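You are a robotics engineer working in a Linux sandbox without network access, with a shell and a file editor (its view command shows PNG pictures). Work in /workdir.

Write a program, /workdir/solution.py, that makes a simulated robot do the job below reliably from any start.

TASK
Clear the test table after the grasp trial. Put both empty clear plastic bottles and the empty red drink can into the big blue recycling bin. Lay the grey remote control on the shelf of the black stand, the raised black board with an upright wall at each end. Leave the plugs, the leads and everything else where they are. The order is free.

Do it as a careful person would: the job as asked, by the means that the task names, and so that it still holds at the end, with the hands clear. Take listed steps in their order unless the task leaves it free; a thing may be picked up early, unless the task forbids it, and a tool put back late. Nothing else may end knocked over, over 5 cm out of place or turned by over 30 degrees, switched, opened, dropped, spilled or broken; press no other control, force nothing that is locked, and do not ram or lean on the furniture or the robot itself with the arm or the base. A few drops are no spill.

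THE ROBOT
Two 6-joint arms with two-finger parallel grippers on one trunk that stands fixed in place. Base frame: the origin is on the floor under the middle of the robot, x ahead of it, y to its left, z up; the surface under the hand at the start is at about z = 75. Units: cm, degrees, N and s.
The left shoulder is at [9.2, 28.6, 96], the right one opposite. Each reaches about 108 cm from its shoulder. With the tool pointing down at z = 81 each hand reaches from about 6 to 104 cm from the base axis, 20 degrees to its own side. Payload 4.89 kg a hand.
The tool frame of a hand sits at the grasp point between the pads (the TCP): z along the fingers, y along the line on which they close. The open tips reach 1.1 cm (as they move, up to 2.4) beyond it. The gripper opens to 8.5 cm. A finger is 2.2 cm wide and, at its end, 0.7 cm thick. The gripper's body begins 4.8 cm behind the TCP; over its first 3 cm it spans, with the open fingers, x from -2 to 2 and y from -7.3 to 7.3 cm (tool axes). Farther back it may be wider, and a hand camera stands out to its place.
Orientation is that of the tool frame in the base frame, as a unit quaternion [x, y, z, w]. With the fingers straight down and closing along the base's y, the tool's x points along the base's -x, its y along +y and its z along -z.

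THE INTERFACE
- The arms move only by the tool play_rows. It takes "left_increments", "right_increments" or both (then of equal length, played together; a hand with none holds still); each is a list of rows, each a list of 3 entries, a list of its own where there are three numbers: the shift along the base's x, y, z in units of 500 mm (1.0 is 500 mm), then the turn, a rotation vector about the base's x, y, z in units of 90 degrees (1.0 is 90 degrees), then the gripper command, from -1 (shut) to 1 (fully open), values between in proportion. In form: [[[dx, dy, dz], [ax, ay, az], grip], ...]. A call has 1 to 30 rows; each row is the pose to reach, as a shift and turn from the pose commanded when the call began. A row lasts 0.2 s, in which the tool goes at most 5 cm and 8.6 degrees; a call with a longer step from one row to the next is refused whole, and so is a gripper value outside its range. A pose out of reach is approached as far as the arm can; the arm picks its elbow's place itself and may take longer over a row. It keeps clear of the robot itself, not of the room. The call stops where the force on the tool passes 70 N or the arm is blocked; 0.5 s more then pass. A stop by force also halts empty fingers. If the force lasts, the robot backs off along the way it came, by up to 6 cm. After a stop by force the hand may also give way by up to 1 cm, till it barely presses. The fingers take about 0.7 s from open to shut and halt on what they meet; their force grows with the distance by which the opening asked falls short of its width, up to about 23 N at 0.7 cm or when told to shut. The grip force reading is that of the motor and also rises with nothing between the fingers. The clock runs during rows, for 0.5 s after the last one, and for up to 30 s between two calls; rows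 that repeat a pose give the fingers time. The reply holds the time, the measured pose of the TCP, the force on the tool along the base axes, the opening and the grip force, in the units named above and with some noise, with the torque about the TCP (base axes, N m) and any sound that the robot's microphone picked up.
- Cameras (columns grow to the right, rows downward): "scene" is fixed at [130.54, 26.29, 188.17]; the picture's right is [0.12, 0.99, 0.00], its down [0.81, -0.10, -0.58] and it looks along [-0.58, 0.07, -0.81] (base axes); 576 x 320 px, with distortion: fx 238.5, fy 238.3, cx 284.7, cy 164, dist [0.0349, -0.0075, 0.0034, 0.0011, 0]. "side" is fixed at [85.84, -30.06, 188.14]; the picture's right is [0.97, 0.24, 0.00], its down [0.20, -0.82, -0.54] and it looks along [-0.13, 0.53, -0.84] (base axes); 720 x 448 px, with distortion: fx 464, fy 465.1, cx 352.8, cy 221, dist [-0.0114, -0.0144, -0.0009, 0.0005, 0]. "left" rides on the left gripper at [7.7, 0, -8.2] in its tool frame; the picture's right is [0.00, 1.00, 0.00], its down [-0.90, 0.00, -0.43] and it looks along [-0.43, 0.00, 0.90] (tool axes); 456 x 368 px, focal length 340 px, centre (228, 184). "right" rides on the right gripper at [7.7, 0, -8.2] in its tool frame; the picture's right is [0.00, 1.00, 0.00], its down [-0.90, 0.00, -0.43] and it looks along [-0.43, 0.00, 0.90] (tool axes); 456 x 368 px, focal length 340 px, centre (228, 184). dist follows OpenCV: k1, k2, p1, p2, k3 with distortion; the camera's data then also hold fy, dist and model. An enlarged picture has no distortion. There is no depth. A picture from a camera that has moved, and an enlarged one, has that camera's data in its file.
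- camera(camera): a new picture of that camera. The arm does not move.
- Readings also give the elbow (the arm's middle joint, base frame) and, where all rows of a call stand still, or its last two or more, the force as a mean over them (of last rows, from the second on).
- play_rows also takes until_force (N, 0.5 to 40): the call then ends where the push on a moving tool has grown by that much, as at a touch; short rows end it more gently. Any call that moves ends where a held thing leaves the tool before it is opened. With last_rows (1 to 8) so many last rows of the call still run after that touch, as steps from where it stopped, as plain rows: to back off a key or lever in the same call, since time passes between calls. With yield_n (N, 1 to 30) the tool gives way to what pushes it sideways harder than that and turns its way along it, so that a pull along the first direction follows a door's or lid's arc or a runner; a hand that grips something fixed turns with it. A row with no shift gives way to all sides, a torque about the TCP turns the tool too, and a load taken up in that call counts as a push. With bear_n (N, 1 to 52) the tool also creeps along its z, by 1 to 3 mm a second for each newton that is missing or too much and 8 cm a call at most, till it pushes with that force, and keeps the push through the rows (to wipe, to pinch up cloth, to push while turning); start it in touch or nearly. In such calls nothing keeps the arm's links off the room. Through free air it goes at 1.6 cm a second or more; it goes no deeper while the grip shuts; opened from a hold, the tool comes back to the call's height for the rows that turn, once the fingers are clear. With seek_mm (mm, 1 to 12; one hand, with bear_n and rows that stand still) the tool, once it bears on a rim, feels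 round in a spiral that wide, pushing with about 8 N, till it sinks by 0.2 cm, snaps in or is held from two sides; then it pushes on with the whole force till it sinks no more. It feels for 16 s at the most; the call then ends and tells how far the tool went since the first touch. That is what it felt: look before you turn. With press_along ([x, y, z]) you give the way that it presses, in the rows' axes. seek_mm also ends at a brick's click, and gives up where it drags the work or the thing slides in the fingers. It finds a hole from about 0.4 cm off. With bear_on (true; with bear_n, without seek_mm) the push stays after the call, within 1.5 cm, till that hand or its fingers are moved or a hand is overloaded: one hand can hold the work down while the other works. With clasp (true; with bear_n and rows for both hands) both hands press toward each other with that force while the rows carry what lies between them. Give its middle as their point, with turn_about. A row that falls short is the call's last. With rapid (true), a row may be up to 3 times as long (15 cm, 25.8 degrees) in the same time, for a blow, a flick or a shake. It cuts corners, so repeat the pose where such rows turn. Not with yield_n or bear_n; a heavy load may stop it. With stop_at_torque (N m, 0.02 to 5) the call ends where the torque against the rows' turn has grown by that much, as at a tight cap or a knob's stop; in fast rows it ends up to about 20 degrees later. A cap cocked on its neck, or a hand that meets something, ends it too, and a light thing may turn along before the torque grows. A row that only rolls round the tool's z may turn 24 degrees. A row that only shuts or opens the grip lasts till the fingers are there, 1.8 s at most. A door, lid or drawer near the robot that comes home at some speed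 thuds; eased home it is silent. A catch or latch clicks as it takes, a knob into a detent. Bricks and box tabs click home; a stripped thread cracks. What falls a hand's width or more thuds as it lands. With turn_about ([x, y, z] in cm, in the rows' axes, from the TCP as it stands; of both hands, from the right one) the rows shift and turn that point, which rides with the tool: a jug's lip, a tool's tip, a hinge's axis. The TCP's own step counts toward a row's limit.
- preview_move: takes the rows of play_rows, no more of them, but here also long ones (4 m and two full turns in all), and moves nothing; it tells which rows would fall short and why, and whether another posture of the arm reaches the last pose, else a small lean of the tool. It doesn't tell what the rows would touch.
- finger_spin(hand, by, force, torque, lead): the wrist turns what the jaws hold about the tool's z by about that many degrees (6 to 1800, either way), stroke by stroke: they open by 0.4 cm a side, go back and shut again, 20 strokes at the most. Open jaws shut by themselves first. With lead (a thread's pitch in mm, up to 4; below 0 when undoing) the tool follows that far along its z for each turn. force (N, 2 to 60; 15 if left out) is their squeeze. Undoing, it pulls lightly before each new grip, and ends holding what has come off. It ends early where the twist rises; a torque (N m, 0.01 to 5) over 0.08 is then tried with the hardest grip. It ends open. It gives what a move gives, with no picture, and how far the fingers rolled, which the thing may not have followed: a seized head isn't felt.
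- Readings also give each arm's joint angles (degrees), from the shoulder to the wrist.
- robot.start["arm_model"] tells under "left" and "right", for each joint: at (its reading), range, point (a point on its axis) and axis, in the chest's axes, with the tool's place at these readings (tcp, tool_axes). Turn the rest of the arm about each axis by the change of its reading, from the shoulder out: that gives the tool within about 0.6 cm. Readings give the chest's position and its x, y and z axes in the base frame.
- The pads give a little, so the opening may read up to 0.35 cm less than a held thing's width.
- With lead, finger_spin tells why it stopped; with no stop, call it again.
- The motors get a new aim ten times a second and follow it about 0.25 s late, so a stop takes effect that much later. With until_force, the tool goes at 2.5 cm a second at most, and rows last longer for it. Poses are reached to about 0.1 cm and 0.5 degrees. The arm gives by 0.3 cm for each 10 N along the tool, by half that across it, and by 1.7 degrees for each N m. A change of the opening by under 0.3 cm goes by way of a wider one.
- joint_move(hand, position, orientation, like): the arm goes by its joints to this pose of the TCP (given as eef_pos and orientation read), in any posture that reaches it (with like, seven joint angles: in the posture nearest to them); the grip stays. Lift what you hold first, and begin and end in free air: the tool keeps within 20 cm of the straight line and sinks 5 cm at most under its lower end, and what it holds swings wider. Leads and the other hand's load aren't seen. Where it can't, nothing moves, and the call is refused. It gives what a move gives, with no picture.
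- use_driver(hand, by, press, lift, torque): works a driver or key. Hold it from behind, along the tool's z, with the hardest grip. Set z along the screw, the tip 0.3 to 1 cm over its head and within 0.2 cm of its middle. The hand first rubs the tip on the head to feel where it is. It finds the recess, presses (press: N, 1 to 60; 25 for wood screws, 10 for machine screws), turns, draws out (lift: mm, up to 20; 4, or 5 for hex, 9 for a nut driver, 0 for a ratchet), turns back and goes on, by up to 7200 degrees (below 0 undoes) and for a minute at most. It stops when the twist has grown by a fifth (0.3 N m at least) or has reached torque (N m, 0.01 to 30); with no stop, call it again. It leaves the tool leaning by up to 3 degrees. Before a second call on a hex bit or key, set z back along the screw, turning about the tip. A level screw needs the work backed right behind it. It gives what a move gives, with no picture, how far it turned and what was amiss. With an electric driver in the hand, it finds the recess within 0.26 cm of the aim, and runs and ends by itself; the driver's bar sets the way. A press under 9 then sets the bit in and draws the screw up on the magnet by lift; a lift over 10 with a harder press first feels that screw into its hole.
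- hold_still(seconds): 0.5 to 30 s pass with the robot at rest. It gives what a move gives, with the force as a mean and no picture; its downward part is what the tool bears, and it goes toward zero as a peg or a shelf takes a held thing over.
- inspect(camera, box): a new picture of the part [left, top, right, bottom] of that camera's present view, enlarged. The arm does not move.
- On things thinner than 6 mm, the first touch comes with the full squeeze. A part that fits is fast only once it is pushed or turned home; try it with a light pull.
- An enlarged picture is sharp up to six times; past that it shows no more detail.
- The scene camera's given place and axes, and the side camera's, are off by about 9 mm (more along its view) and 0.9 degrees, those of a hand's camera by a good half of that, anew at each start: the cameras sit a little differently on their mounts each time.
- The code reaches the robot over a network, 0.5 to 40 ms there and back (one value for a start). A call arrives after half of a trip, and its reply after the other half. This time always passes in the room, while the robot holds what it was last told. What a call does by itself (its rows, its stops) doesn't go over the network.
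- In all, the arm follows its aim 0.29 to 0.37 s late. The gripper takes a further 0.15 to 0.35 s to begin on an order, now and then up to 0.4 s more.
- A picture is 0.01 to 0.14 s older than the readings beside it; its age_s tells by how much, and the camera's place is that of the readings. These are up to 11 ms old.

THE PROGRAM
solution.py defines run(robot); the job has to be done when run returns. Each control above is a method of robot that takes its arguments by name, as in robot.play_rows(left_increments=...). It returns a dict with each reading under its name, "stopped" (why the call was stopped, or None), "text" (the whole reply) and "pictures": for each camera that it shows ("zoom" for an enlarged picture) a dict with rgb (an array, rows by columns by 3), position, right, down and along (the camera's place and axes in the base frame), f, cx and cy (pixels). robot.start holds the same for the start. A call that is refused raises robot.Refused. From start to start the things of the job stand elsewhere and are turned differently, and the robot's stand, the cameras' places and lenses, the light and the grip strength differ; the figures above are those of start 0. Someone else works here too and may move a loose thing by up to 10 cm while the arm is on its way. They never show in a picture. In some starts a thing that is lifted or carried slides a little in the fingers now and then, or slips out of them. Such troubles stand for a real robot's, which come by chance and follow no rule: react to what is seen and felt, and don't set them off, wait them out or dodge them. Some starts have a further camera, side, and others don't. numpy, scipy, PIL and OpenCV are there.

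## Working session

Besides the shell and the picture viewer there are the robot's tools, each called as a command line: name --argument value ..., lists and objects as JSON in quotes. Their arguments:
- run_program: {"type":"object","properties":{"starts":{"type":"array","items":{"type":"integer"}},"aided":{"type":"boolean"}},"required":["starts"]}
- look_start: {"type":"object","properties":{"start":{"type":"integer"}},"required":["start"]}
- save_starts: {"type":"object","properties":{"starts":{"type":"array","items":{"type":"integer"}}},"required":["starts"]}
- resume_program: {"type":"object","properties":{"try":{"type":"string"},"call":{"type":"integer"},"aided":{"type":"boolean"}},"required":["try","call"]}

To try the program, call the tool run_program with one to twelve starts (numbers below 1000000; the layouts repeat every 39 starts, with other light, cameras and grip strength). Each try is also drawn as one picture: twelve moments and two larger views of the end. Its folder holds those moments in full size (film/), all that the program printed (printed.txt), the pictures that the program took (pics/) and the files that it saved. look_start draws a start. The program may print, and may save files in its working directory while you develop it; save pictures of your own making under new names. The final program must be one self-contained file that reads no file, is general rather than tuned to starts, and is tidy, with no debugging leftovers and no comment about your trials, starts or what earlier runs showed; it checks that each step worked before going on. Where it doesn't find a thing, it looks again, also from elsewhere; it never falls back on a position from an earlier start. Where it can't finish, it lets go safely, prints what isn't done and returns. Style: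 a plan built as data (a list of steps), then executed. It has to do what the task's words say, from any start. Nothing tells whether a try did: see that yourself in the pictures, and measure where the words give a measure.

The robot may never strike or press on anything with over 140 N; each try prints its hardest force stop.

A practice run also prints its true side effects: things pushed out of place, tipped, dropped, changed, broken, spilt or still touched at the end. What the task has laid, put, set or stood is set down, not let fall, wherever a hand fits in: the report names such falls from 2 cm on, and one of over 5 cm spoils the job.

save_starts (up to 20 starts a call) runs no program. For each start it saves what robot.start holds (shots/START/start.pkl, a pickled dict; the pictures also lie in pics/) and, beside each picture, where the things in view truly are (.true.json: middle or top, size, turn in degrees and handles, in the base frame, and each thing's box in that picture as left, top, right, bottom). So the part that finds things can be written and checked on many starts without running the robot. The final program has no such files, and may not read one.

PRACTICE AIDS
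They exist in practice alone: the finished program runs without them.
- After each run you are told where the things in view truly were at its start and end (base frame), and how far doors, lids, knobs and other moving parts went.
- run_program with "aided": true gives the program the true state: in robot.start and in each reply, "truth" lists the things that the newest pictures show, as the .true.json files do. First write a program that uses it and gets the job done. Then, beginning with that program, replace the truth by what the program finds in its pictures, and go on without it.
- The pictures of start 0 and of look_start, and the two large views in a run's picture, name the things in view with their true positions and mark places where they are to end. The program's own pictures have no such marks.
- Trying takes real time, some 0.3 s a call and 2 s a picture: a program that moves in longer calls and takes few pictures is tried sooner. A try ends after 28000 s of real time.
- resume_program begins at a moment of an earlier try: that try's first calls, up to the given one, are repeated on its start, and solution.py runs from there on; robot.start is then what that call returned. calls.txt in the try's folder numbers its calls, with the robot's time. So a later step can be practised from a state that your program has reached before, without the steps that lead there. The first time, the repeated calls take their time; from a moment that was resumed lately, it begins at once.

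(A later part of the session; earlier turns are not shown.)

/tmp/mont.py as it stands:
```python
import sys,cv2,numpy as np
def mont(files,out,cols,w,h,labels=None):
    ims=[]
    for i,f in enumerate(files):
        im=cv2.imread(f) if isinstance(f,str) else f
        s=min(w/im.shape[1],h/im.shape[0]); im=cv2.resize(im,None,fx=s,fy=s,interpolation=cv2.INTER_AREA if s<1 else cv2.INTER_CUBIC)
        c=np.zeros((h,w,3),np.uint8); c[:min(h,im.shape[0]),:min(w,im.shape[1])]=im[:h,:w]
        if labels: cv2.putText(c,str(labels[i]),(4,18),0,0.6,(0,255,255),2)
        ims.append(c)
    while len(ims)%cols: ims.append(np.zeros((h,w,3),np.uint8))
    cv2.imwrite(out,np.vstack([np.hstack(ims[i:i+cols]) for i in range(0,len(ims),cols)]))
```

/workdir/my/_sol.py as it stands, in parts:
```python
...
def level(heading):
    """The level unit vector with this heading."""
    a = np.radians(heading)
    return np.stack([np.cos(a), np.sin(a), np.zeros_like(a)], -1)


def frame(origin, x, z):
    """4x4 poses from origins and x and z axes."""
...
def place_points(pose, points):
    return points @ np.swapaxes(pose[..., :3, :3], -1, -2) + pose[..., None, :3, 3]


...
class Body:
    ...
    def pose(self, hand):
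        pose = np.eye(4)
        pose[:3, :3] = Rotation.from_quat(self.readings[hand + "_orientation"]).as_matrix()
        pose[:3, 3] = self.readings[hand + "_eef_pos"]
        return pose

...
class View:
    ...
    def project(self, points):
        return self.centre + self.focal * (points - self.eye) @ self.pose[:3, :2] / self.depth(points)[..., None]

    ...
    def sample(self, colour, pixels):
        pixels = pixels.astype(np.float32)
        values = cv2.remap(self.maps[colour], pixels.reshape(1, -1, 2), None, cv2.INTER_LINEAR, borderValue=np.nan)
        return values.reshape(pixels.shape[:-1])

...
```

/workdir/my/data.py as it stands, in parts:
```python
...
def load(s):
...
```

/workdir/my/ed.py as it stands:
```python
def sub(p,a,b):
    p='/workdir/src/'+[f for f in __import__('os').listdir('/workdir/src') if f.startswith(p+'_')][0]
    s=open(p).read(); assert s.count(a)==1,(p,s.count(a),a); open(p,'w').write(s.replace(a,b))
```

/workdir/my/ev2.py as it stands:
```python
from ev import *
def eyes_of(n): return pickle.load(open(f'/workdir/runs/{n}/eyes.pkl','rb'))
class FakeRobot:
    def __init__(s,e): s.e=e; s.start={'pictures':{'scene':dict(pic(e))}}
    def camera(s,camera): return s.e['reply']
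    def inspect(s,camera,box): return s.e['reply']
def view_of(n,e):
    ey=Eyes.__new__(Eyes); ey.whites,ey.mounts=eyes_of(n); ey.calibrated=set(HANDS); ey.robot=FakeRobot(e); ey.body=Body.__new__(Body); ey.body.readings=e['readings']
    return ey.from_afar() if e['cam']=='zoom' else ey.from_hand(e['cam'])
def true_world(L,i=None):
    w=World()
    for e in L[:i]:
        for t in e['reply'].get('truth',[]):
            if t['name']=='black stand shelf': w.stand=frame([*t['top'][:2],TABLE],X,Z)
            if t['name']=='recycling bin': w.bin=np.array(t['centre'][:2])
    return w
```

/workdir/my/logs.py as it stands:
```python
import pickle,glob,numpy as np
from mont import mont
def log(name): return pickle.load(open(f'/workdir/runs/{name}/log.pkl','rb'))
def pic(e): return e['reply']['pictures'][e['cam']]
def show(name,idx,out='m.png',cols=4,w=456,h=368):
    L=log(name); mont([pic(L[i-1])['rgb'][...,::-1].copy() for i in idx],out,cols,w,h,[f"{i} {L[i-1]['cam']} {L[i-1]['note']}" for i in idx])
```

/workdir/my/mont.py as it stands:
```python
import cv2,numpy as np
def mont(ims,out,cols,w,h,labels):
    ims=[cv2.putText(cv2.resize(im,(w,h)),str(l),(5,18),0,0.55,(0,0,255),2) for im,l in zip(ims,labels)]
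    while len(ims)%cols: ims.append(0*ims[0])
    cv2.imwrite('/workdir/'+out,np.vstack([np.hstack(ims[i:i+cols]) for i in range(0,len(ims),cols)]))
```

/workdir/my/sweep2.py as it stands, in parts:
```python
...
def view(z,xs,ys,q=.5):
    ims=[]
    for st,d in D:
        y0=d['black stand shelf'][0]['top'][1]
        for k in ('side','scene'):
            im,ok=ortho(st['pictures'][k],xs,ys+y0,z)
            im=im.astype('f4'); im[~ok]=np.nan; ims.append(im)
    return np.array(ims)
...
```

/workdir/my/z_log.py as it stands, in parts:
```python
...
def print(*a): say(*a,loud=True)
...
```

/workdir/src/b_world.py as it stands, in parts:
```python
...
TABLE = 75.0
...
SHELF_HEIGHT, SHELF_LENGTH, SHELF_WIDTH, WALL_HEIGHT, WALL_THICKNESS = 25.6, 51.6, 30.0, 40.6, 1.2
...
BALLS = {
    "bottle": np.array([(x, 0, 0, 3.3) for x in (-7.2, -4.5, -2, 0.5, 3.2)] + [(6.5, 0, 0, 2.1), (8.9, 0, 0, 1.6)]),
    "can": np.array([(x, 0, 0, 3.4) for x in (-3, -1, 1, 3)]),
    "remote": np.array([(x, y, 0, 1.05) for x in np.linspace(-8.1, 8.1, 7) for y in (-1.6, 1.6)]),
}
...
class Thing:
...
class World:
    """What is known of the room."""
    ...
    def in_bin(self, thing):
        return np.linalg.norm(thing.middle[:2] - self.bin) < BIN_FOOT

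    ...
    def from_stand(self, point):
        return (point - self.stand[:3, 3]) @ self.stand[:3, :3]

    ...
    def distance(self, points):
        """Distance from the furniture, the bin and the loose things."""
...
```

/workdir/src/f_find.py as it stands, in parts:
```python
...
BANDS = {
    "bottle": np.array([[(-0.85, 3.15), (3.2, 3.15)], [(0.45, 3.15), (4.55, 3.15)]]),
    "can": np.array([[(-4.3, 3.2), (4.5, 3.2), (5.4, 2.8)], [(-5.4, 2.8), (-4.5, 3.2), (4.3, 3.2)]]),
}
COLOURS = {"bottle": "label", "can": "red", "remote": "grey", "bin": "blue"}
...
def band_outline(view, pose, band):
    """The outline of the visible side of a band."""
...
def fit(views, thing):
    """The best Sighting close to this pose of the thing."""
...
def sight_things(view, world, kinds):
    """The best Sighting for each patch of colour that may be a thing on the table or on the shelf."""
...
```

run_program --starts '[23,24,1,3,17,27]' --aided true

```text
start 23: the program ran to its end; ended at 1418 s after 498 calls; force stops 0; side effects: remote was dropped, not set down; remote control was let fall 31 cm into its place; picture: runs/022_start23/film.png
truly, at the start (base frame, cm): water bottle middle [69.4, -34.9, 78.1], turned -121.0 degrees; recycling bin middle [34.4, -3.1, 88.5], turned -99.0 degrees; water bottle middle [83.1, -19.7, 78.1], turned -21.0 degrees; drink can middle [61.0, 35.0, 81.1], turned -47.0 degrees; remote control middle [102.0, -26.9, 75.9], turned -50.0 degrees; black stand shelf top [96.8, 14.8, 100.6], turned -90.0 degrees
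truly, at the end (base frame, cm): water bottle middle [34.4, 1.9, 85.5], turned -100.0 degrees; recycling bin middle [34.4, -3.1, 88.5], turned -99.0 degrees; water bottle middle [29.8, -5.1, 85.5], turned -91.0 degrees; drink can middle [73.9, 34.5, 78.2], turned -77.0 degrees; remote control middle [94.6, -11.7, 76.7], turned -155.0 degrees; black stand shelf top [96.8, 14.8, 100.6], turned -90.0 degrees
truly, parts that move: turntable run button slides from 0 (shut) to 2 (open) mm: -0 at the start, -0 to -0 on the way, -0 at the end; turntable platter turns from 0 (shut) to 360 (open) degrees: 0 at the start, 0 to 0 on the way, 0 at the end; rail carriage slides from 0 (shut) to 90 (open) mm: 0 at the start, 0 to 0 on the way, 0 at the end; remote page four button slides from 0 (shut) to 1 (open) mm: -0 at the start, -0 to -0 on the way, -0 at the end; remote page three button slides from 0 (shut) to 1 (open) mm: -0 at the start, -0 to -0 on the way, -0 at the end; remote page two button slides from 0 (shut) to 1 (open) mm: -0 at the start, -0 to -0 on the way, -0 at the end; remote power button slides from 0 (shut) to 1 (open) mm: -0 at the start, -0 to -0 on the way, -0 at the end; remote page one button slides from 0 (shut) to 1 (open) mm: -0 at the start, -0 to -0 on the way, -0 at the end
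85 p23 DROP can [60. 32. 94.]
85 p23 the can slipped out of the fingers; trying again
104 p27 the can is out of reach; trying again
124 p30 the can is out of reach; trying again
146 p33 the can is out of reach; trying again
167 p36 the can is out of reach; trying again
190 p39 the can is out of reach; trying again
213 p42 the can is out of reach; trying again
267 p45 DROP bottle [ 38. -31.  99.]
267 p45 the bottle slipped out of the fingers; trying again
554 p67 DROP remote [ 92.  -3. 110.]
554 p67 the remote slipped out of the fingers; trying again
638 p83 the remote is not where it was seen; trying again
767 p106 the can is out of reach; trying again
787 p109 the can is out of reach; trying again
806 p112 the can is out of reach; trying again
825 p115 the can is out of reach; trying again
845 p118 the can is out of reach; trying again
865 p121 the can is out of reach; trying again
1005 p144 the can is out of reach; trying again
1025 p147 the can is out of reach; trying again
1045 p150 the can is out of reach; trying again
1063 p153 the can is out of reach; trying again
1082 p156 the can is out of reach; trying again
1101 p159 the can is out of reach; trying again
1227 p180 the remote is not where it was seen; trying again
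1251 p187 search can[73.7,34.6,78.3]12 err 0.2 -1d t90 | remote[117.4,105.4,76.0]89 err 119.3 65d t5
1295 p191 the remote is not where it was seen; trying again
1418 p211 Not done: put the can into the bin (the can is out of reach)
1418 p211 Not done: lay the remote on the shelf (the remote is not to be seen)

start 24: the program ran to its end; ended at 886 s after 328 calls; force stops 0; side effects: none; picture: runs/022_start24/film.png
truly, at the start (base frame, cm): water bottle middle [69.4, -34.9, 78.1], turned -121.0 degrees; recycling bin middle [32.4, 2.7, 88.5], turned 100.0 degrees; water bottle middle [83.1, -19.7, 78.1], turned -21.0 degrees; drink can middle [56.8, 33.3, 81.1], turned 146.0 degrees; remote control middle [102.9, -29.1, 75.9], turned 108.0 degrees; black stand shelf top [96.8, 14.8, 100.6], turned -90.0 degrees
truly, at the end (base frame, cm): water bottle middle [-26.4, -87.9, 3.2], turned 86.0 degrees; recycling bin middle [32.4, 2.7, 88.5], turned 100.0 degrees; water bottle middle [37.0, 0.4, 85.5], turned 15.0 degrees; drink can middle [27.9, 0.3, 81.5], turned 45.0 degrees; remote control middle [82.5, 12.5, 101.5], turned -120.0 degrees; black stand shelf top [96.8, 14.8, 100.6], turned -90.0 degrees
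truly, parts that move: remote power button slides from 0 (shut) to 1 (open) mm: -0 at the start, -0 to -0 on the way, -0 at the end; remote page one button slides from 0 (shut) to 1 (open) mm: -0 at the start, -0 to -0 on the way, -0 at the end; remote brighter button slides from 0 (shut) to 1 (open) mm: -0 at the start, -0 to -0 on the way, -0 at the end; remote page three button slides from 0 (shut) to 1 (open) mm: -0 at the start, -0 to -0 on the way, -0 at the end; remote page two button slides from 0 (shut) to 1 (open) mm: -0 at the start, -0 to -0 on the way, -0 at the end; rail carriage slides from 0 (shut) to 90 (open) mm: 0 at the start, 0 to 0 on the way, 0 at the end; arm supply main switch turns from 0 (shut) to 90 (open) degrees: 0 at the start, 0 to 0 on the way, 0 at the end; red stop knob slides from 0 (shut) to 6 (open) mm: 0 at the start, 0 to 0 on the way, 0 at the end
118 p26 DROP can [55. 30. 96.]
118 p26 the can slipped out of the fingers; trying again
184 p33 the can seems to have been moved; trying again
292 p42 DROP bottle [ 53. -30. 100.]
292 p42 the bottle slipped out of the fingers; trying again
555 p75 DROP remote [ 97. -20.  99.]
555 p75 the remote slipped out of the fingers; trying again
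886 p121 Not done: put the other bottle into the bin (the bottle is not to be seen)

start 1: the program ran to its end; ended at 935 s after 366 calls; force stops 0; side effects: remote was dropped, not set down; remote control was let fall 26 cm into its place; picture: runs/022_start1/film.png
truly, at the start (base frame, cm): water bottle middle [69.4, -34.9, 78.1], turned -121.0 degrees; recycling bin middle [31.2, 0.8, 88.5], turned 160.0 degrees; water bottle middle [83.1, -19.7, 78.1], turned -21.0 degrees; drink can middle [61.3, 21.8, 81.1], turned 5.0 degrees; remote control middle [106.9, -31.2, 75.9], turned -103.0 degrees; black stand shelf top [96.8, 14.8, 100.6], turned -90.0 degrees
truly, at the end (base frame, cm): water bottle middle [31.1, 5.6, 85.5], turned 2.0 degrees; recycling bin middle [31.2, 0.8, 88.5], turned 160.0 degrees; water bottle middle [35.4, -1.9, 85.5], turned 15.0 degrees; drink can middle [26.4, -1.5, 81.5], turned -176.0 degrees; remote control middle [94.5, -9.4, 77.5], turned -137.0 degrees; black stand shelf top [96.8, 14.8, 100.6], turned -90.0 degrees
truly, parts that move: remote power button slides from 0 (shut) to 1 (open) mm: -0 at the start, -0 to -0 on the way, -0 at the end; remote page four button slides from 0 (shut) to 1 (open) mm: -0 at the start, -0 to -0 on the way, -0 at the end; remote page two button slides from 0 (shut) to 1 (open) mm: -0 at the start, -0 to -0 on the way, -0 at the end; remote dimmer button slides from 0 (shut) to 1 (open) mm: -0 at the start, -0 to -0 on the way, -0 at the end; remote page three button slides from 0 (shut) to 1 (open) mm: -0 at the start, -0 to -0 on the way, -0 at the end; remote page one button slides from 0 (shut) to 1 (open) mm: -0 at the start, -0 to -0 on the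 way, -0 at the end; remote brighter button slides from 0 (shut) to 1 (open) mm: -0 at the start, -0 to -0 on the way, -0 at the end; rail carriage slides from 0 (shut) to 90 (open) mm: 0 at the start, 0 to 0 on the way, 0 at the end
63 p20 the can seems to have been moved; trying again
87 p24 the can slipped out of the fingers; trying again
92 p24 DROP can [ 49.  16. 101.]
125 p28 the can slipped out of the fingers; trying again
283 p40 DROP bottle [ 43. -27.  98.]
283 p40 the bottle slipped out of the fingers; trying again
501 p58 DROP remote [ 94. -10. 107.]
501 p58 the remote slipped out of the fingers; trying again
696 p93 search remote[54.8,-47.7,76.0]173 err 55.1 -49d t17
715 p97 the remote is not where it was seen; trying again
934 p137 Not done: lay the remote on the shelf (the remote is not to be seen)

start 3: the program ran to its end; ended at 2059 s after 760 calls; force stops 0; side effects: none; picture: runs/022_start3/film.png
truly, at the start (base frame, cm): water bottle middle [69.4, -34.9, 78.1], turned -121.0 degrees; recycling bin middle [31.9, 3.8, 88.5], turned 87.0 degrees; water bottle middle [83.1, -19.7, 78.1], turned -21.0 degrees; drink can middle [65.4, 24.2, 81.1], turned 121.0 degrees; remote control middle [101.8, -27.5, 75.9], turned 84.0 degrees; black stand shelf top [96.8, 14.8, 100.6], turned -90.0 degrees
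truly, at the end (base frame, cm): water bottle middle [31.1, 8.8, 85.5], turned -79.0 degrees; recycling bin middle [32.0, 3.8, 88.5], turned 79.0 degrees; water bottle middle [28.0, 0.7, 85.5], turned -99.0 degrees; drink can middle [65.4, 24.2, 81.1], turned 121.0 degrees; remote control middle [82.6, 12.6, 101.5], turned 60.0 degrees; black stand shelf top [96.8, 14.8, 100.6], turned -90.0 degrees
truly, parts that move: remote page one button slides from 0 (shut) to 1 (open) mm: -0 at the start, -0 to -0 on the way, -0 at the end; remote brighter button slides from 0 (shut) to 1 (open) mm: -0 at the start, -0 to -0 on the way, -0 at the end; remote dimmer button slides from 0 (shut) to 1 (open) mm: -0 at the start, -0 to -0 on the way, -0 at the end; remote power button slides from 0 (shut) to 1 (open) mm: -0 at the start, -0 to -0 on the way, -0 at the end; remote page three button slides from 0 (shut) to 1 (open) mm: -0 at the start, -0 to -0 on the way, -0 at the end; remote page four button slides from 0 (shut) to 1 (open) mm: -0 at the start, -0 to -0 on the way, -0 at the end; remote page two button slides from 0 (shut) to 1 (open) mm: -0 at the start, -0 to -0 on the way, -0 at the end; turntable run button slides from 0 (shut) to 2 (open) mm: -0 at the start, -0 to -0 on the way, -0 at the end
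 p41 DROP bottle [ 48. -20.  97.]
241 p41 the bottle slipped out of the fingers; trying again
329 p48 search remote[102.1,-27.2,76.0]83 err 0.4 -0d t0 | can[117.3,-1.4,78.3]85 err 57.9 54d t0 | bottle[45.9,-1.5,78.2]-134 err 0.4 1d t90
583 p68 DROP remote [ 86.  -1. 111.]
583 p68 the remote slipped out of the fingers; trying again
650 p80 search can[117.3,-1.4,78.3]85 err 57.9 54d t0 | remote[89.4,-15.2,76.0]60 err 0.7 -1d t2
677 p84 the remote is not where it was seen; trying again
738 p95 search can[117.3,-1.4,78.3]85 err 57.9 54d t0 | remote[88.6,-15.4,76.0]60 err 0.1 -1d t2
766 p99 the remote is not where it was seen; trying again
789 p106 search can[117.3,-1.4,78.3]85 err 57.9 54d t0 | remote[115.9,105.6,76.0]89 err 124.1 27d t2
789 p107 the remote is not where it was seen; trying again
870 p120 search can[117.3,-1.4,78.3]85 err 57.9 54d t0 | remote[89.4,-14.6,76.0]62 err 1.1 0d t2
897 p124 the remote is not where it was seen; trying again
965 p135 search can[117.3,-1.4,78.3]85 err 57.9 54d t0 | remote[88.6,-15.3,76.0]61 err 0.1 -1d t2
993 p139 the remote is not where it was seen; trying again
1058 p150 search can[117.3,-1.4,78.3]85 err 57.9 54d t0 | remote[88.5,-15.3,76.0]61 err 0.2 -1d t2
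1086 p154 the remote is not where it was seen; trying again
1152 p165 search can[117.3,-1.4,78.3]85 err 57.9 54d t0 | remote[88.6,-15.4,76.0]60 err 0.1 -1d t2
1180 p169 the remote is not where it was seen; trying again
1242 p180 search can[117.3,-1.4,78.3]85 err 57.9 54d t0 | remote[88.6,-15.4,76.0]61 err 0.1 -1d t2
1270 p184 the remote is not where it was seen; trying again
1336 p195 search can[117.3,-1.4,78.3]85 err 57.9 54d t0 | remote[88.6,-15.3,76.0]61 err 0.1 -1d t2
1365 p199 the remote is not where it was seen; trying again
1429 p210 search can[117.3,-1.4,78.3]85 err 57.9 54d t0 | remote[88.6,-15.4,76.0]61 err 0.1 -1d t2
1457 p214 the remote is not where it was seen; trying again
1522 p225 search can[117.3,-1.4,78.3]85 err 57.9 54d t0 | remote[88.5,-15.4,76.0]60 err 0.2 -1d t2
1655 p236 exam can[116.4,-1.3,78.3]89 err 57.0 59d t0
1666 p237 the can is out of reach; trying again
1687 p240 exam can[115.9,0.2,78.3]85 err 55.9 55d t0
1697 p241 the can is out of reach; trying again
1719 p245 the can is not where it was seen; trying again
1781 p257 search remote[82.5,12.7,101.6]60 err 0.2 0d t0 | can[104.0,-0.9,78.3]-112 err 46.1 37d t0
1804 p261 the can is not where it was seen; trying again
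2059 p301 Not done: put the can into the bin (the can is not to be seen)

start 17: the program ran to its end; ended at 1122 s after 385 calls; force stops 0; side effects: none; picture: runs/022_start17/film.png
truly, at the start (base frame, cm): water bottle middle [69.4, 5.1, 78.1], turned -121.0 degrees; recycling bin middle [36.1, 59.1, 88.5], turned 66.0 degrees; water bottle middle [83.1, 20.3, 78.1], turned -21.0 degrees; drink can middle [40.9, 80.6, 81.1], turned 176.0 degrees; remote control middle [104.7, 9.1, 75.9], turned -122.0 degrees; black stand shelf top [96.8, 54.8, 100.6], turned -90.0 degrees
truly, at the end (base frame, cm): water bottle middle [22.3, -19.0, 78.2], turned 28.0 degrees; recycling bin middle [37.3, 59.4, 88.5], turned 71.0 degrees; water bottle middle [43.1, 57.9, 85.5], turned -2.0 degrees; drink can middle [36.2, 56.1, 81.5], turned -168.0 degrees; remote control middle [95.0, 52.3, 101.5], turned -168.0 degrees; black stand shelf top [96.8, 54.8, 100.6], turned -90.0 degrees
truly, parts that move: turntable run button slides from 0 (shut) to 2 (open) mm: -0 at the start, -0 to -0 on the way, -0 at the end; rail carriage slides from 0 (shut) to 90 (open) mm: 0 at the start, 0 to 0 on the way, 0 at the end; turntable platter turns from 0 (shut) to 360 (open) degrees: 0 at the start, 0 to 0 on the way, 0 at the end; remote power button slides from 0 (shut) to 1 (open) mm: -0 at the start, -0 to -0 on the way, -0 at the end; arm supply main switch turns from 0 (shut) to 90 (open) degrees: 0 at the start, 0 to 0 on the way, 0 at the end; arm supply start button slides from 0 (shut) to 2 (open) mm: -0 at the start, -0 to -0 on the way, -0 at the end; remote dimmer button slides from 0 (shut) to 1 (open) mm: -0 at the start, -0 to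 -0 on the way, -0 at the end; remote page two button slides from 0 (shut) to 1 (open) mm: -0 at the start, -0 to -0 on the way, -0 at the end
91 p21 DROP can [39. 81. 96.]
91 p21 the can slipped out of the fingers; trying again
353 p38 DROP bottle [ 46.  -2. 100.]
353 p38 the bottle slipped out of the fingers; trying again
683 p76 DROP remote [98. 10. 91.]
683 p76 the remote slipped out of the fingers; trying again
889 p97 the bottle is out of reach; trying again
909 p100 the bottle is out of reach; trying again
929 p103 the bottle is out of reach; trying again
950 p106 the bottle is out of reach; trying again
969 p109 the bottle is out of reach; trying again
988 p112 the bottle is out of reach; trying again
1013 p115 the bottle is out of reach; trying again
1033 p118 the bottle is out of reach; trying again
1053 p121 the bottle is out of reach; trying again
1071 p124 the bottle is out of reach; trying again
1092 p127 the bottle is out of reach; trying again
1113 p130 the bottle is out of reach; trying again
1122 p130 Not done: put the other bottle into the bin (the bottle is out of reach)

start 27: the program ran to its end; ended at 708 s after 269 calls; force stops 0; side effects: none; picture: runs/022_start27/film.png
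truly, at the start (base frame, cm): water bottle middle [69.4, -74.9, 78.1], turned -121.0 degrees; recycling bin middle [32.1, -57.5, 88.5], turned 153.0 degrees; water bottle middle [83.1, -59.7, 78.1], turned -21.0 degrees; drink can middle [48.3, -0.8, 81.1], turned 0.0 degrees; remote control middle [97.8, -71.6, 75.9], turned 91.0 degrees; black stand shelf top [96.7, -25.2, 100.6], turned -90.0 degrees
truly, at the end (base frame, cm): water bottle middle [33.5, -62.5, 85.5], turned -138.0 degrees; recycling bin middle [32.1, -57.5, 88.5], turned 153.0 degrees; water bottle middle [26.9, -56.1, 85.5], turned 114.0 degrees; drink can middle [35.7, -53.8, 81.5], turned -63.0 degrees; remote control middle [84.9, -25.4, 101.5], turned 60.0 degrees; black stand shelf top [96.7, -25.2, 100.6], turned -90.0 degrees
truly, parts that move: turntable run button slides from 0 (shut) to 2 (open) mm: -0 at the start, -0 to -0 on the way, -0 at the end; remote power button slides from 0 (shut) to 1 (open) mm: -0 at the start, -0 to -0 on the way, -0 at the end; remote brighter button slides from 0 (shut) to 1 (open) mm: -0 at the start, -0 to -0 on the way, -0 at the end; remote page one button slides from 0 (shut) to 1 (open) mm: -0 at the start, -0 to -0 on the way, -0 at the end; remote page three button slides from 0 (shut) to 1 (open) mm: -0 at the start, -0 to -0 on the way, -0 at the end; rail carriage slides from 0 (shut) to 90 (open) mm: 0 at the start, 0 to 0 on the way, 0 at the end; remote dimmer button slides from 0 (shut) to 1 (open) mm: -0 at the start, -0 to -0 on the way, -0 at the end; remote page two button slides from 0 (shut) to 1 (open) mm: -0 at the start, -0 to -0 on the way, -0 at the end
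67 p21 the can seems to have been moved; trying again
91 p23 DROP can [ 57. -37. 107.]
91 p23 the can slipped out of the fingers; trying again
229 p35 DROP bottle [ 62. -76.  91.]
229 p35 the bottle slipped out of the fingers; trying again
499 p59 DROP remote [101. -42. 108.]
499 p59 the remote slipped out of the fingers; trying again
610 p69 takeover True right [ 51.  35. 108.] 23.1 5.36
708 p73 All is done.
```

```bash
cd /workdir; head -12 runs/022_start3/trace.txt | cut -c1-230; cd my; python - <<'EOF'
from logs import *
L=log('022_start3'); print([(i+1,e['cam'][0],e['note'][:6]) for i,e in enumerate(L[:36])])
show('022_start3',[15,16,17,18,19,20,21,22,23,24,25,26],cols=4,w=320,h=258)
EOF
```

```text
24 p9 bin[32.3,3.9,75.0]S err 0.4 0d t0
38 p14 stand [97.6 15.1] 0.0 0.52
67 p19 search remote[102.1,-27.2,76.0]83 err 0.4 -0d t0 | bottle[83.3,-19.6,78.2]-110 err 0.3 1d t90 | bottle[69.8,-34.8,78.2]148 err 0.4 -0d t90 | can[117.8,-2.7,78.3]55 err 58.9 25d t0
80 p22 exam can[118.4,-0.4,78.3]64 err 58.4 33d t0
86 p23 bin[32.2,3.9,75.0]S err 0.3 0d t0
86 p23 the can is out of reach; trying again
99 p25 exam can[117.9,-0.5,78.3]77 err 58.0 47d t0
106 p26 bin[32.2,3.9,75.0]S err 0.3 0d t0
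106 p26 the can is out of reach; trying again
121 p28 exam can[117.7,-1.6,78.3]76 err 58.3 46d t0
130 p29 bin[32.2,3.9,75.0]S err 0.3 0d t0
130 p29 the can is out of reach; trying again
[(1, 'l', 'calibr'), (2, 'l', 'calibr'), (3, 'r', 'calibr'), (4, 'r', 'calibr'), (5, 'l', 'overvi'), (6, 'r', 'overvi'), (7, 'z', 'overvi'), (8, 'z', 'bin_fr'), (9, 'l', 'measur'), (10, 'l', 'overvi'), (11, 'r', 'overvi'), (12, 'z', 'overvi'), (13, 'l', '<genex'), (14, 'l', '<genex'), (15, 'l', 'search'), (16, 'l', 'search'), (17, 'l', 'search'), (18, 'l', 'search'), (19, 'r', 'search'), (20, 'z', 'bin_fr'), (21, 'r', 'examin'), (22, 'r', 'examin'), (23, 'r', 'measur'), (24, 'z', 'bin_fr'), (25, 'r', 'examin'), (26, 'r', 'measur'), (27, 'z', 'bin_fr'), (28, 'r', 'examin'), (29, 'r', 'measur'), (30, 'z', 'bin_fr'), (31, 'r', 'examin'), (32, 'r', 'measur'), (33, 'z', 'bin_fr'), (34, 'r', 'examin'), (35, 'r', 'measur'), (36, 'z', 'bin_fr')]
```

View /workdir/m.png

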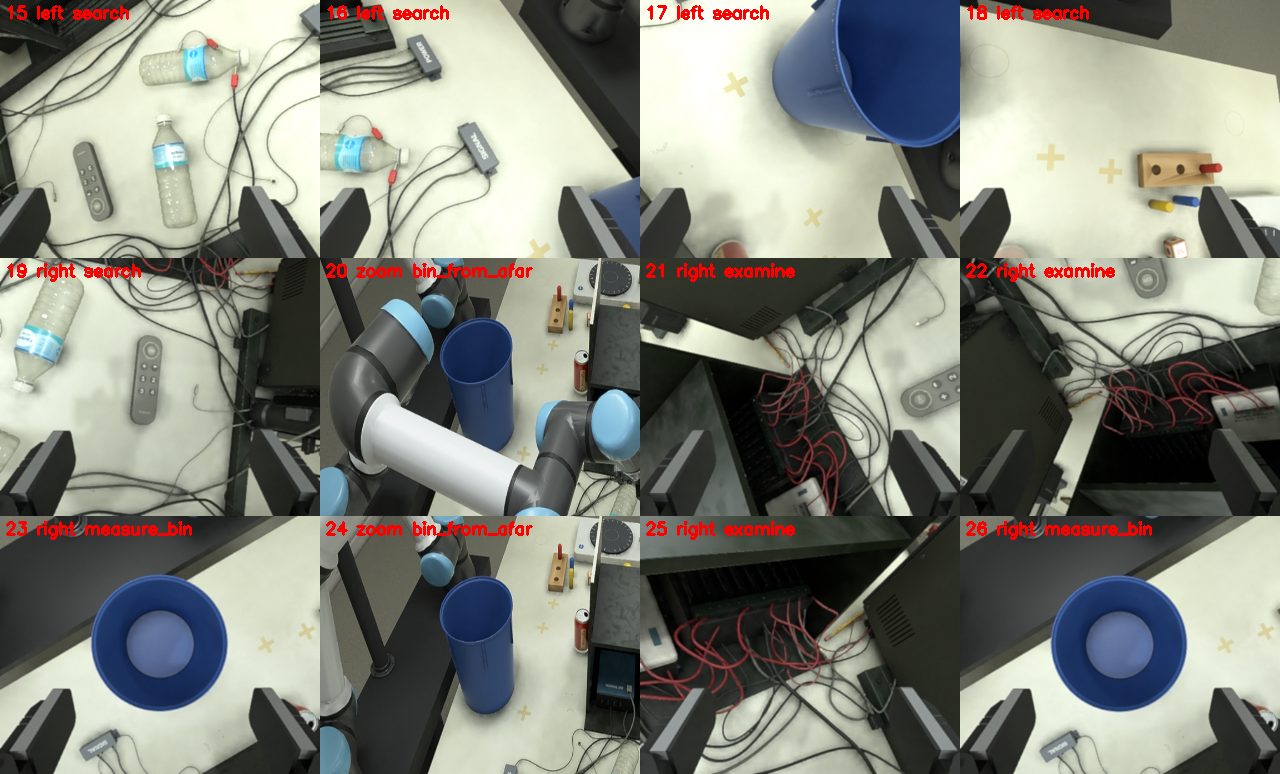

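```bash
cd /workdir/my; cat > t35.py <<'EOF'
from ev2 import *
from logs import log,pic
from mont import mont
ims=[];labs=[]
for run,first in (('022_start23',67),('022_start1',58),('022_start3',68)):
    L=log(run); n=0
    for i,e in enumerate(L):
        t=[t for t in e['reply'].get('truth',[]) if t['name']=='remote control']
        if i<first or e['cam']=='zoom' or not t or n>=4: continue
        t=t[0]; v=view_of(run,e); c=np.array(t['centre']); uv=v.project(c)
        if not(40<uv[0]<416 and 30<uv[1]<300) or (run=='022_start3' and n>=2 and e['note']!='examine'): continue
        s=fit([v],Thing('remote',frame(np.r_[c[:2],76],level(t['yaw']*1.),Z))); n+=1
        w=true_world(L); f=[x for x in sight_things(v,w,['remote']) if np.linalg.norm(x.thing.middle-c)<8]
        im=pic(e)['rgb'][...,::-1].copy(); x,y=np.clip(uv.astype(int),(110,90),(346,278)); ims.append(im[y-90:y+90,x-110:x+110].copy())
        labs.append(f"{i+1} {e['note'][:2]} t{t['tilt']} q{s.quality:.2f} s{s.seen:.1f} f{[round(float(x.quality),2) for x in f]}")
mont(ims,'m.png',4,320,262,labs)
EOF
OMP_NUM_THREADS=1 timeout 400 python -u t35.py
```

```text
(no output)
```

View /workdir/m.png

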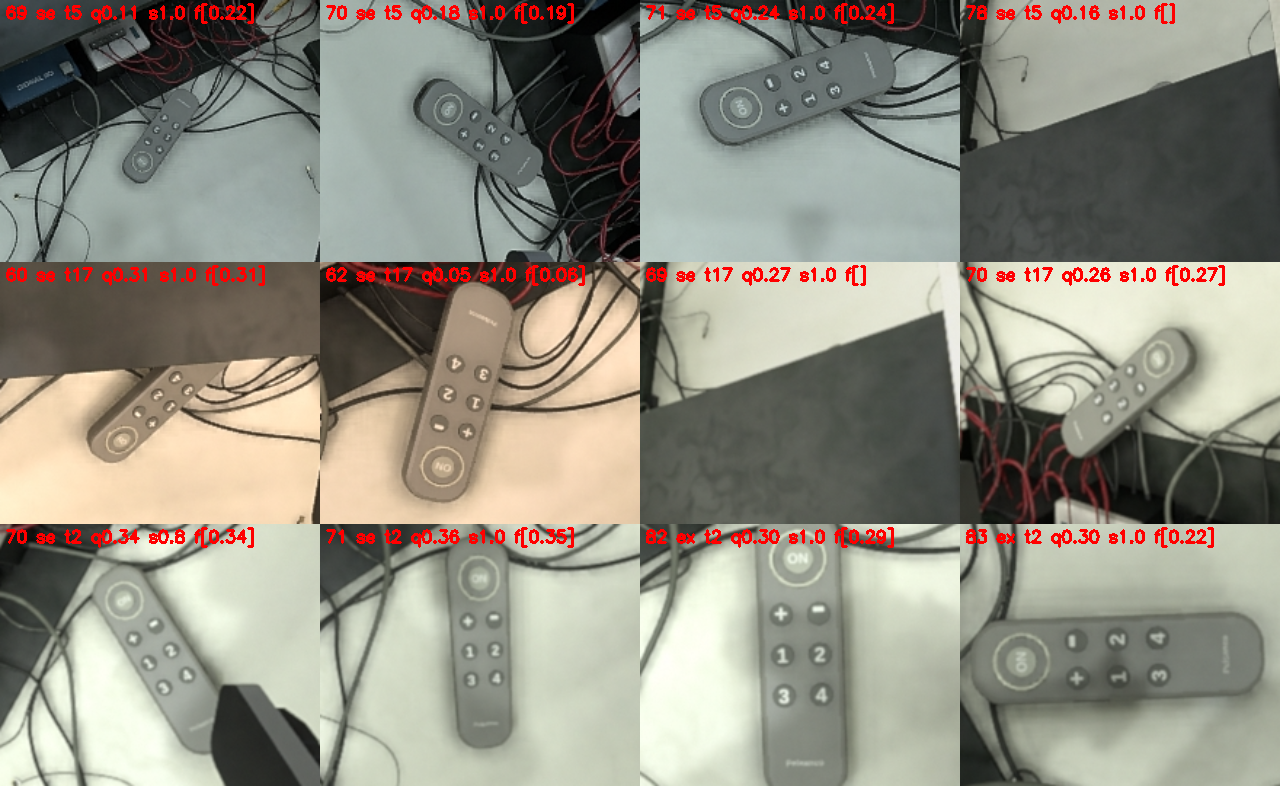

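```bash
cd /workdir; cat > /tmp/e.py <<'EOF'
import sys; sys.path.insert(0,'/workdir/my')
from ed import sub
sub('e','''    def contrast(self, outline, colour, full, gaps):
        """For points all along an outline: how much more of the colour lies inside than outside."""
''','''    def flanks(self, outline, colour, gaps):
        """For points all along an outline: the colour at these gaps inside it, and outside it."""
''')
sub('e','''        inside, outside = self.sample(colour, (line[1:] + line[:-1]) / 2 + steps)
''','''        return self.sample(colour, (line[1:] + line[:-1]) / 2 + steps)

    def contrast(self, outline, colour, full, gaps):
        """How much more of the colour lies inside than outside."""
        inside, outside = self.flanks(outline, colour, gaps)
''')
sub('f','''    if kind == "remote":  # darker than the table, lighter than the shelf
        return [view.contrast(hull, "shade", 0.35 if pose[2, 3] < TABLE + SHELF_HEIGHT else -0.35, gaps)]
''','''    if kind == "remote":  # even in itself, and darker or lighter than what it lies on
        inside, outside = view.flanks(hull, "shade", gaps)
        uneven = np.abs(inside - np.roll(inside[::-1], 3, 1))
        return [np.clip(np.abs(inside - outside) / 0.3, 0, 1) - np.clip((uneven - 0.1) / 0.3, 0, 1)]
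''')
EOF
python /tmp/e.py; cd my; cat > t36.py <<'EOF'
from ev2 import *
from logs import log,pic
import sys
N={'remote':'remote control','can':'drink can','bottle':'water bottle'}
part=int(sys.argv[1]); kinds=sys.argv[2].split(',')
runs=sorted(r for r in os.listdir('/workdir/runs') if r[:3] in ('016','017','018','021','022','023','024','025') and os.path.exists(f'/workdir/runs/{r}/log.pkl'))
rows=[]
for run in runs[part::2]:
    L=log(run); w=true_world(L); w.leeway=10; last={}
    for i,e in enumerate(L[:130]):
        if e['cam']=='zoom' or e['note'] not in('search','examine'): continue
        v=view_of(run,e); T=e['reply'].get('truth',[])
        for kind in kinds:
            ts=[t for t in T if t['name']==N[kind]]
            for s in sight_things(v,w,[kind]):
                th=s.thing
                if s.seen<0.6 or w.in_bin(th): continue
                t=min(ts,key=lambda t:np.linalg.norm(t['centre']-th.middle),default=None)
                err=np.linalg.norm(t['centre']-th.middle) if t else 99
                if kind=='remote':
                    P=np.array([(x,y,0.9) for x in np.linspace(-7.5,7.5,16) for y in (-1.8,-.9,0,.9,1.8)]); uv=v.project(place_points(th.pose,P))
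                    sh=v.sample('shade',uv); f=[np.nanmedian(sh),np.nanstd(sh),np.nanmean(np.maximum(v.sample('grey',uv),v.sample('pale',uv)))]
                else:
                    o=band_outline(v,th.pose,BANDS[kind].mean(0)); uv=np.concatenate([o.mean(0)+k*(o-o.mean(0)) for k in (0.2,0.5,0.8)])
                    f=[np.nanmean(v.sample(COLOURS[kind],uv)),np.nanmedian(v.sample('shade',uv)),World(w.stand,leeway=30).distance(place_points(th.pose,BALLS[kind][:,:3])).min()]
                rows.append(dict(run=run,i=i+1,note=e['note'],kind=kind,q=s.quality,cue=s.cue,seen=s.seen,err=err,f=np.round(f,2),at=w.from_stand(th.middle).round(),tilt=t and t['tilt']))
pickle.dump(rows,open(f'cand{part}.pkl','wb'))
EOF
cat > t37.py <<'EOF'
import pickle,sys,numpy as np
R=[r for p in (0,1) for r in pickle.load(open(f'cand{p}.pkl','rb'))]
n=int(sys.argv[1])
for kind in sorted({r['kind'] for r in R}):
    T=sorted((r for r in R if r['kind']==kind and r['err']<2.5),key=lambda r:r['q']); F=sorted((r for r in R if r['kind']==kind and r['err']>8),key=lambda r:-r['q'])
    print(kind,len(T),len(F),'q pct',np.percentile([r['q'] for r in T],[2,10,50]).round(2),'f pct',np.nanpercentile([r['f'] for r in T if r['q']>0.2],[0,2,50,98,100],axis=0).T.round(2).tolist())
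    for tag,S in (('T',T[:n]),('F',F[:n])):
        for r in S: print(' ',tag,r['run'].replace('start',''),r['i'],r['note'][0],f"{r['q']:.2f} s{r['seen']:.1f} e{r['err']:.1f}",r['f'].tolist(),r['at'].astype(int).tolist())
EOF
export OMP_NUM_THREADS=1; time (timeout 560 python t36.py 0 remote,can,bottle 2>/dev/null & timeout 560 python t36.py 1 remote,can,bottle 2>/dev/null; wait); python t37.py 9
```

```text
bottle 227 127 q pct [0.33 0.42 0.54] f pct [[0.25, 0.37, 0.69, 0.85, 0.93], [0.12, 0.17, 0.46, 0.75, 0.84], [6.55, 6.64, 17.33, 31.27, 31.55]]
  T 022_3 48 s 0.09 s1.0 e2.0 [0.6299999952316284, 0.6899999976158142, 17.399999618530273] [-53, -17, 3]
  T 022_27 29 e 0.19 s0.7 e1.4 [0.6200000047683716, 0.7099999785423279, 9.470000267028809] [-13, -36, 3]
  T 018_45 42 s 0.26 s1.0 e0.6 [0.5400000214576721, 0.4000000059604645, 18.43000030517578] [-27, -49, 3]
  T 022_27 29 e 0.28 s0.8 e0.2 [0.41999998688697815, 0.3499999940395355, 17.399999618530273] [-27, -50, 3]
  T 018_42 26 s 0.32 s1.0 e0.3 [0.6499999761581421, 0.20999999344348907, 6.659999847412109] [-13, -34, 3]
  T 016_9 44 e 0.34 s1.0 e0.2 [0.6000000238418579, 0.6700000166893005, 16.360000610351562] [-43, -8, 10]
  T 018_54 37 e 0.34 s1.0 e0.1 [0.4000000059604645, 0.6600000262260437, 17.149999618530273] [-61, -64, 10]
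  T 018_47 28 e 0.34 s1.0 e0.1 [0.4000000059604645, 0.4699999988079071, 30.799999237060547] [-60, -39, 10]
  T 016_9 15 s 0.35 s1.0 e1.3 [0.6399999856948853, 0.4000000059604645, 8.050000190734863] [-14, -36, 3]
  F 022_17 68 s 0.12 s0.7 e138.4 [0.3799999952316284, 1.2599999904632568, 11.140000343322754] [6, 55, 3]
  F 022_1 88 s 0.09 s0.6 e66.2 [0.09000000357627869, 0.0, 15.329999923706055] [-41, 52, 3]
  F 022_24 110 s 0.09 s0.6 e69.3 [0.07000000029802322, -0.1899999976158142, 15.079999923706055] [-41, 52, 3]
  F 022_1 116 s 0.08 s0.8 e97.3 [0.23000000417232513, 1.25, 11.199999809265137] [6, 56, 3]
  F 022_1 65 s 0.08 s1.0 e95.6 [0.18000000715255737, 1.340000033378601, 0.20999999344348907] [2, 58, 3]
  F 017_21 28 e 0.08 s0.6 e23.1 [0.15000000596046448, 1.5399999618530273, 40.40999984741211] [-80, -42, 10]
  F 018_54 37 e 0.08 s0.8 e25.4 [0.3100000023841858, 1.5499999523162842, 36.709999084472656] [-78, -46, 3]
  F 022_23 126 s 0.07 s1.0 e19.2 [0.23999999463558197, 1.100000023841858, 44.18000030517578] [-78, -5, 3]
  F 022_23 103 s 0.07 s0.7 e69.4 [0.03999999910593033, -0.019999999552965164, 14.489999771118164] [-40, 52, 3]
can 123 162 q pct [0.34 0.46 0.65] f pct [[0.44, 0.51, 0.88, 1.0, 1.0], [0.69, 0.81, 1.12, 1.6, 1.78], [-0.39, 3.75, 23.1, 39.97, 43.51]]
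  T 022_23 29 e 0.23 s1.0 e2.4 [0.5699999928474426, 1.7799999713897705, -0.38999998569488525] [-21, 18, 3]
  T 022_23 108 e 0.28 s1.0 e2.4 [0.5699999928474426, 1.6399999856948853, -0.20999999344348907] [-21, 18, 3]
  T 022_3 113 s 0.34 s0.8 e0.2 [0.75, 0.8299999833106995, 4.5] [-32, 9, 6]
  T 022_24 23 s 0.35 s1.0 e0.1 [0.800000011920929, 0.800000011920929, 13.279999732971191] [-40, 18, 6]
  T 017_21 18 s 0.38 s1.0 e0.1 [0.7599999904632568, 1.0, 22.719999313354492] [-49, 21, 6]
  T 018_49 18 s 0.38 s0.8 e0.1 [0.6899999976158142, 1.0299999713897705, 10.970000267028809] [-35, 22, 6]
  T 018_42 34 s 0.38 s1.0 e0.4 [0.6800000071525574, 0.6899999976158142, 4.340000152587891] [-31, 9, 6]
  T 018_51 20 s 0.41 s1.0 e0.0 [0.7599999904632568, 0.8899999856948853, 17.75] [-42, 25, 6]
  T 022_1 22 e 0.42 s1.0 e0.1 [0.5899999737739563, 0.6899999976158142, 16.329999923706055] [-43, 3, 6]
  F 022_17 54 s 0.34 s0.6 e87.5 [0.44999998807907104, 1.6699999570846558, 1.2999999523162842] [4, -18, 3]
  F 022_3 19 s 0.33 s0.6 e59.0 [0.6200000047683716, 1.649999976158142, -0.14000000059604645] [21, -18, 3]
  F 022_3 95 s 0.32 s1.0 e48.4 [0.6100000143051147, 1.6200000047683716, 1.0399999618530273] [10, -16, 6]
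  F 022_17 77 s 0.31 s0.6 e90.1 [0.5099999904632568, 2.0299999713897705, -1.0199999809265137] [7, -17, 3]
  F 022_23 96 s 0.31 s0.6 e45.8 [0.5699999928474426, 2.0399999618530273, -1.5700000524520874] [6, -16, 3]
  F 022_3 114 s 0.31 s0.6 e59.2 [0.6100000143051147, 1.5800000429153442, -0.800000011920929] [22, -17, 3]
  F 022_1 78 s 0.30 s0.7 e65.9 [0.4099999964237213, 0.8100000023841858, 23.299999237060547] [-47, 45, 3]
  F 016_7 47 e 0.30 s0.6 e94.7 [0.41999998688697815, 1.8700000047683716, 1.2999999523162842] [20, -19, 3]
  F 022_24 66 s 0.29 s0.7 e74.7 [0.4000000059604645, 2.0399999618530273, 1.2999999523162842] [6, -18, 3]
remote 224 516 q pct [0.09 0.25 0.6 ] f pct [[0.23, 0.27, 0.56, 0.81, 0.87], [0.03, 0.03, 0.11, 0.17, 0.19], [0.83, 0.94, 0.99, 1.0, 1.0]]
  T 022_27 37 e 0.05 s0.8 e0.7 [0.6299999952316284, 0.14000000059604645, 0.9900000095367432] [1, -46, 1]
  T 017_0 32 e 0.05 s0.7 e0.8 [0.5099999904632568, 0.10999999940395355, 1.0] [5, -46, 1]
  T 018_50 38 e 0.06 s0.9 e0.8 [0.5, 0.12999999523162842, 1.0] [1, -44, 1]
  T 018_43 37 e 0.06 s0.6 e0.5 [0.550000011920929, 0.15000000596046448, 1.0] [2, -45, 1]
  T 018_42 49 e 0.07 s0.8 e0.6 [0.6000000238418579, 0.14000000059604645, 1.0] [5, -42, 1]
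  T 022_3 95 s 0.11 s1.0 e0.8 [0.4000000059604645, 0.10000000149011612, 0.9800000190734863] [-9, -30, 1]
  T 022_24 76 s 0.12 s1.0 e0.6 [0.5600000023841858, 0.12999999523162842, 0.9700000286102295] [-1, -32, 1]
  T 022_3 80 s 0.13 s1.0 e0.6 [0.46000000834465027, 0.15000000596046448, 0.9800000190734863] [-8, -30, 1]
  T 022_1 92 s 0.15 s1.0 e2.3 [0.47999998927116394, 0.10999999940395355, 0.9100000262260437] [-2, -26, 1]
  F 022_3 59 e 0.77 s0.6 e102.8 [0.38999998569488525, 0.25999999046325684, 0.8999999761581421] [-35, 52, 1]
  F 016_1 61 e 0.71 s0.7 e64.6 [0.4399999976158142, 0.23000000417232513, 0.9300000071525574] [-34, 54, 1]
  F 017_30 36 e 0.67 s0.6 e111.6 [0.36000001430511475, 0.23999999463558197, 0.9200000166893005] [-35, 53, 1]
  F 017_21 36 e 0.59 s0.6 e104.4 [0.5199999809265137, 0.3499999940395355, 0.8899999856948853] [-36, 52, 1]
  F 022_3 22 e 0.56 s0.7 e39.5 [1.2100000381469727, 0.2199999988079071, 0.9399999976158142] [12, -13, 27]
  F 017_17 28 e 0.56 s1.0 e105.4 [0.4399999976158142, 0.029999999329447746, 1.0] [-30, 53, 1]
  F 022_24 48 s 0.51 s1.0 e103.2 [0.4300000071525574, 0.09000000357627869, 1.0] [-27, 54, 1]
  F 016_9 17 s 0.45 s0.6 e116.1 [0.7799999713897705, 0.44999998807907104, 0.9599999785423279] [-79, 33, 1]
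  F 022_23 51 s 0.44 s1.0 e54.7 [0.8600000143051147, 0.2800000011920929, 0.8799999952316284] [-43, -67, 1]
real	3m59.221s
user	6m26.287s
sys	0m1.457s
```

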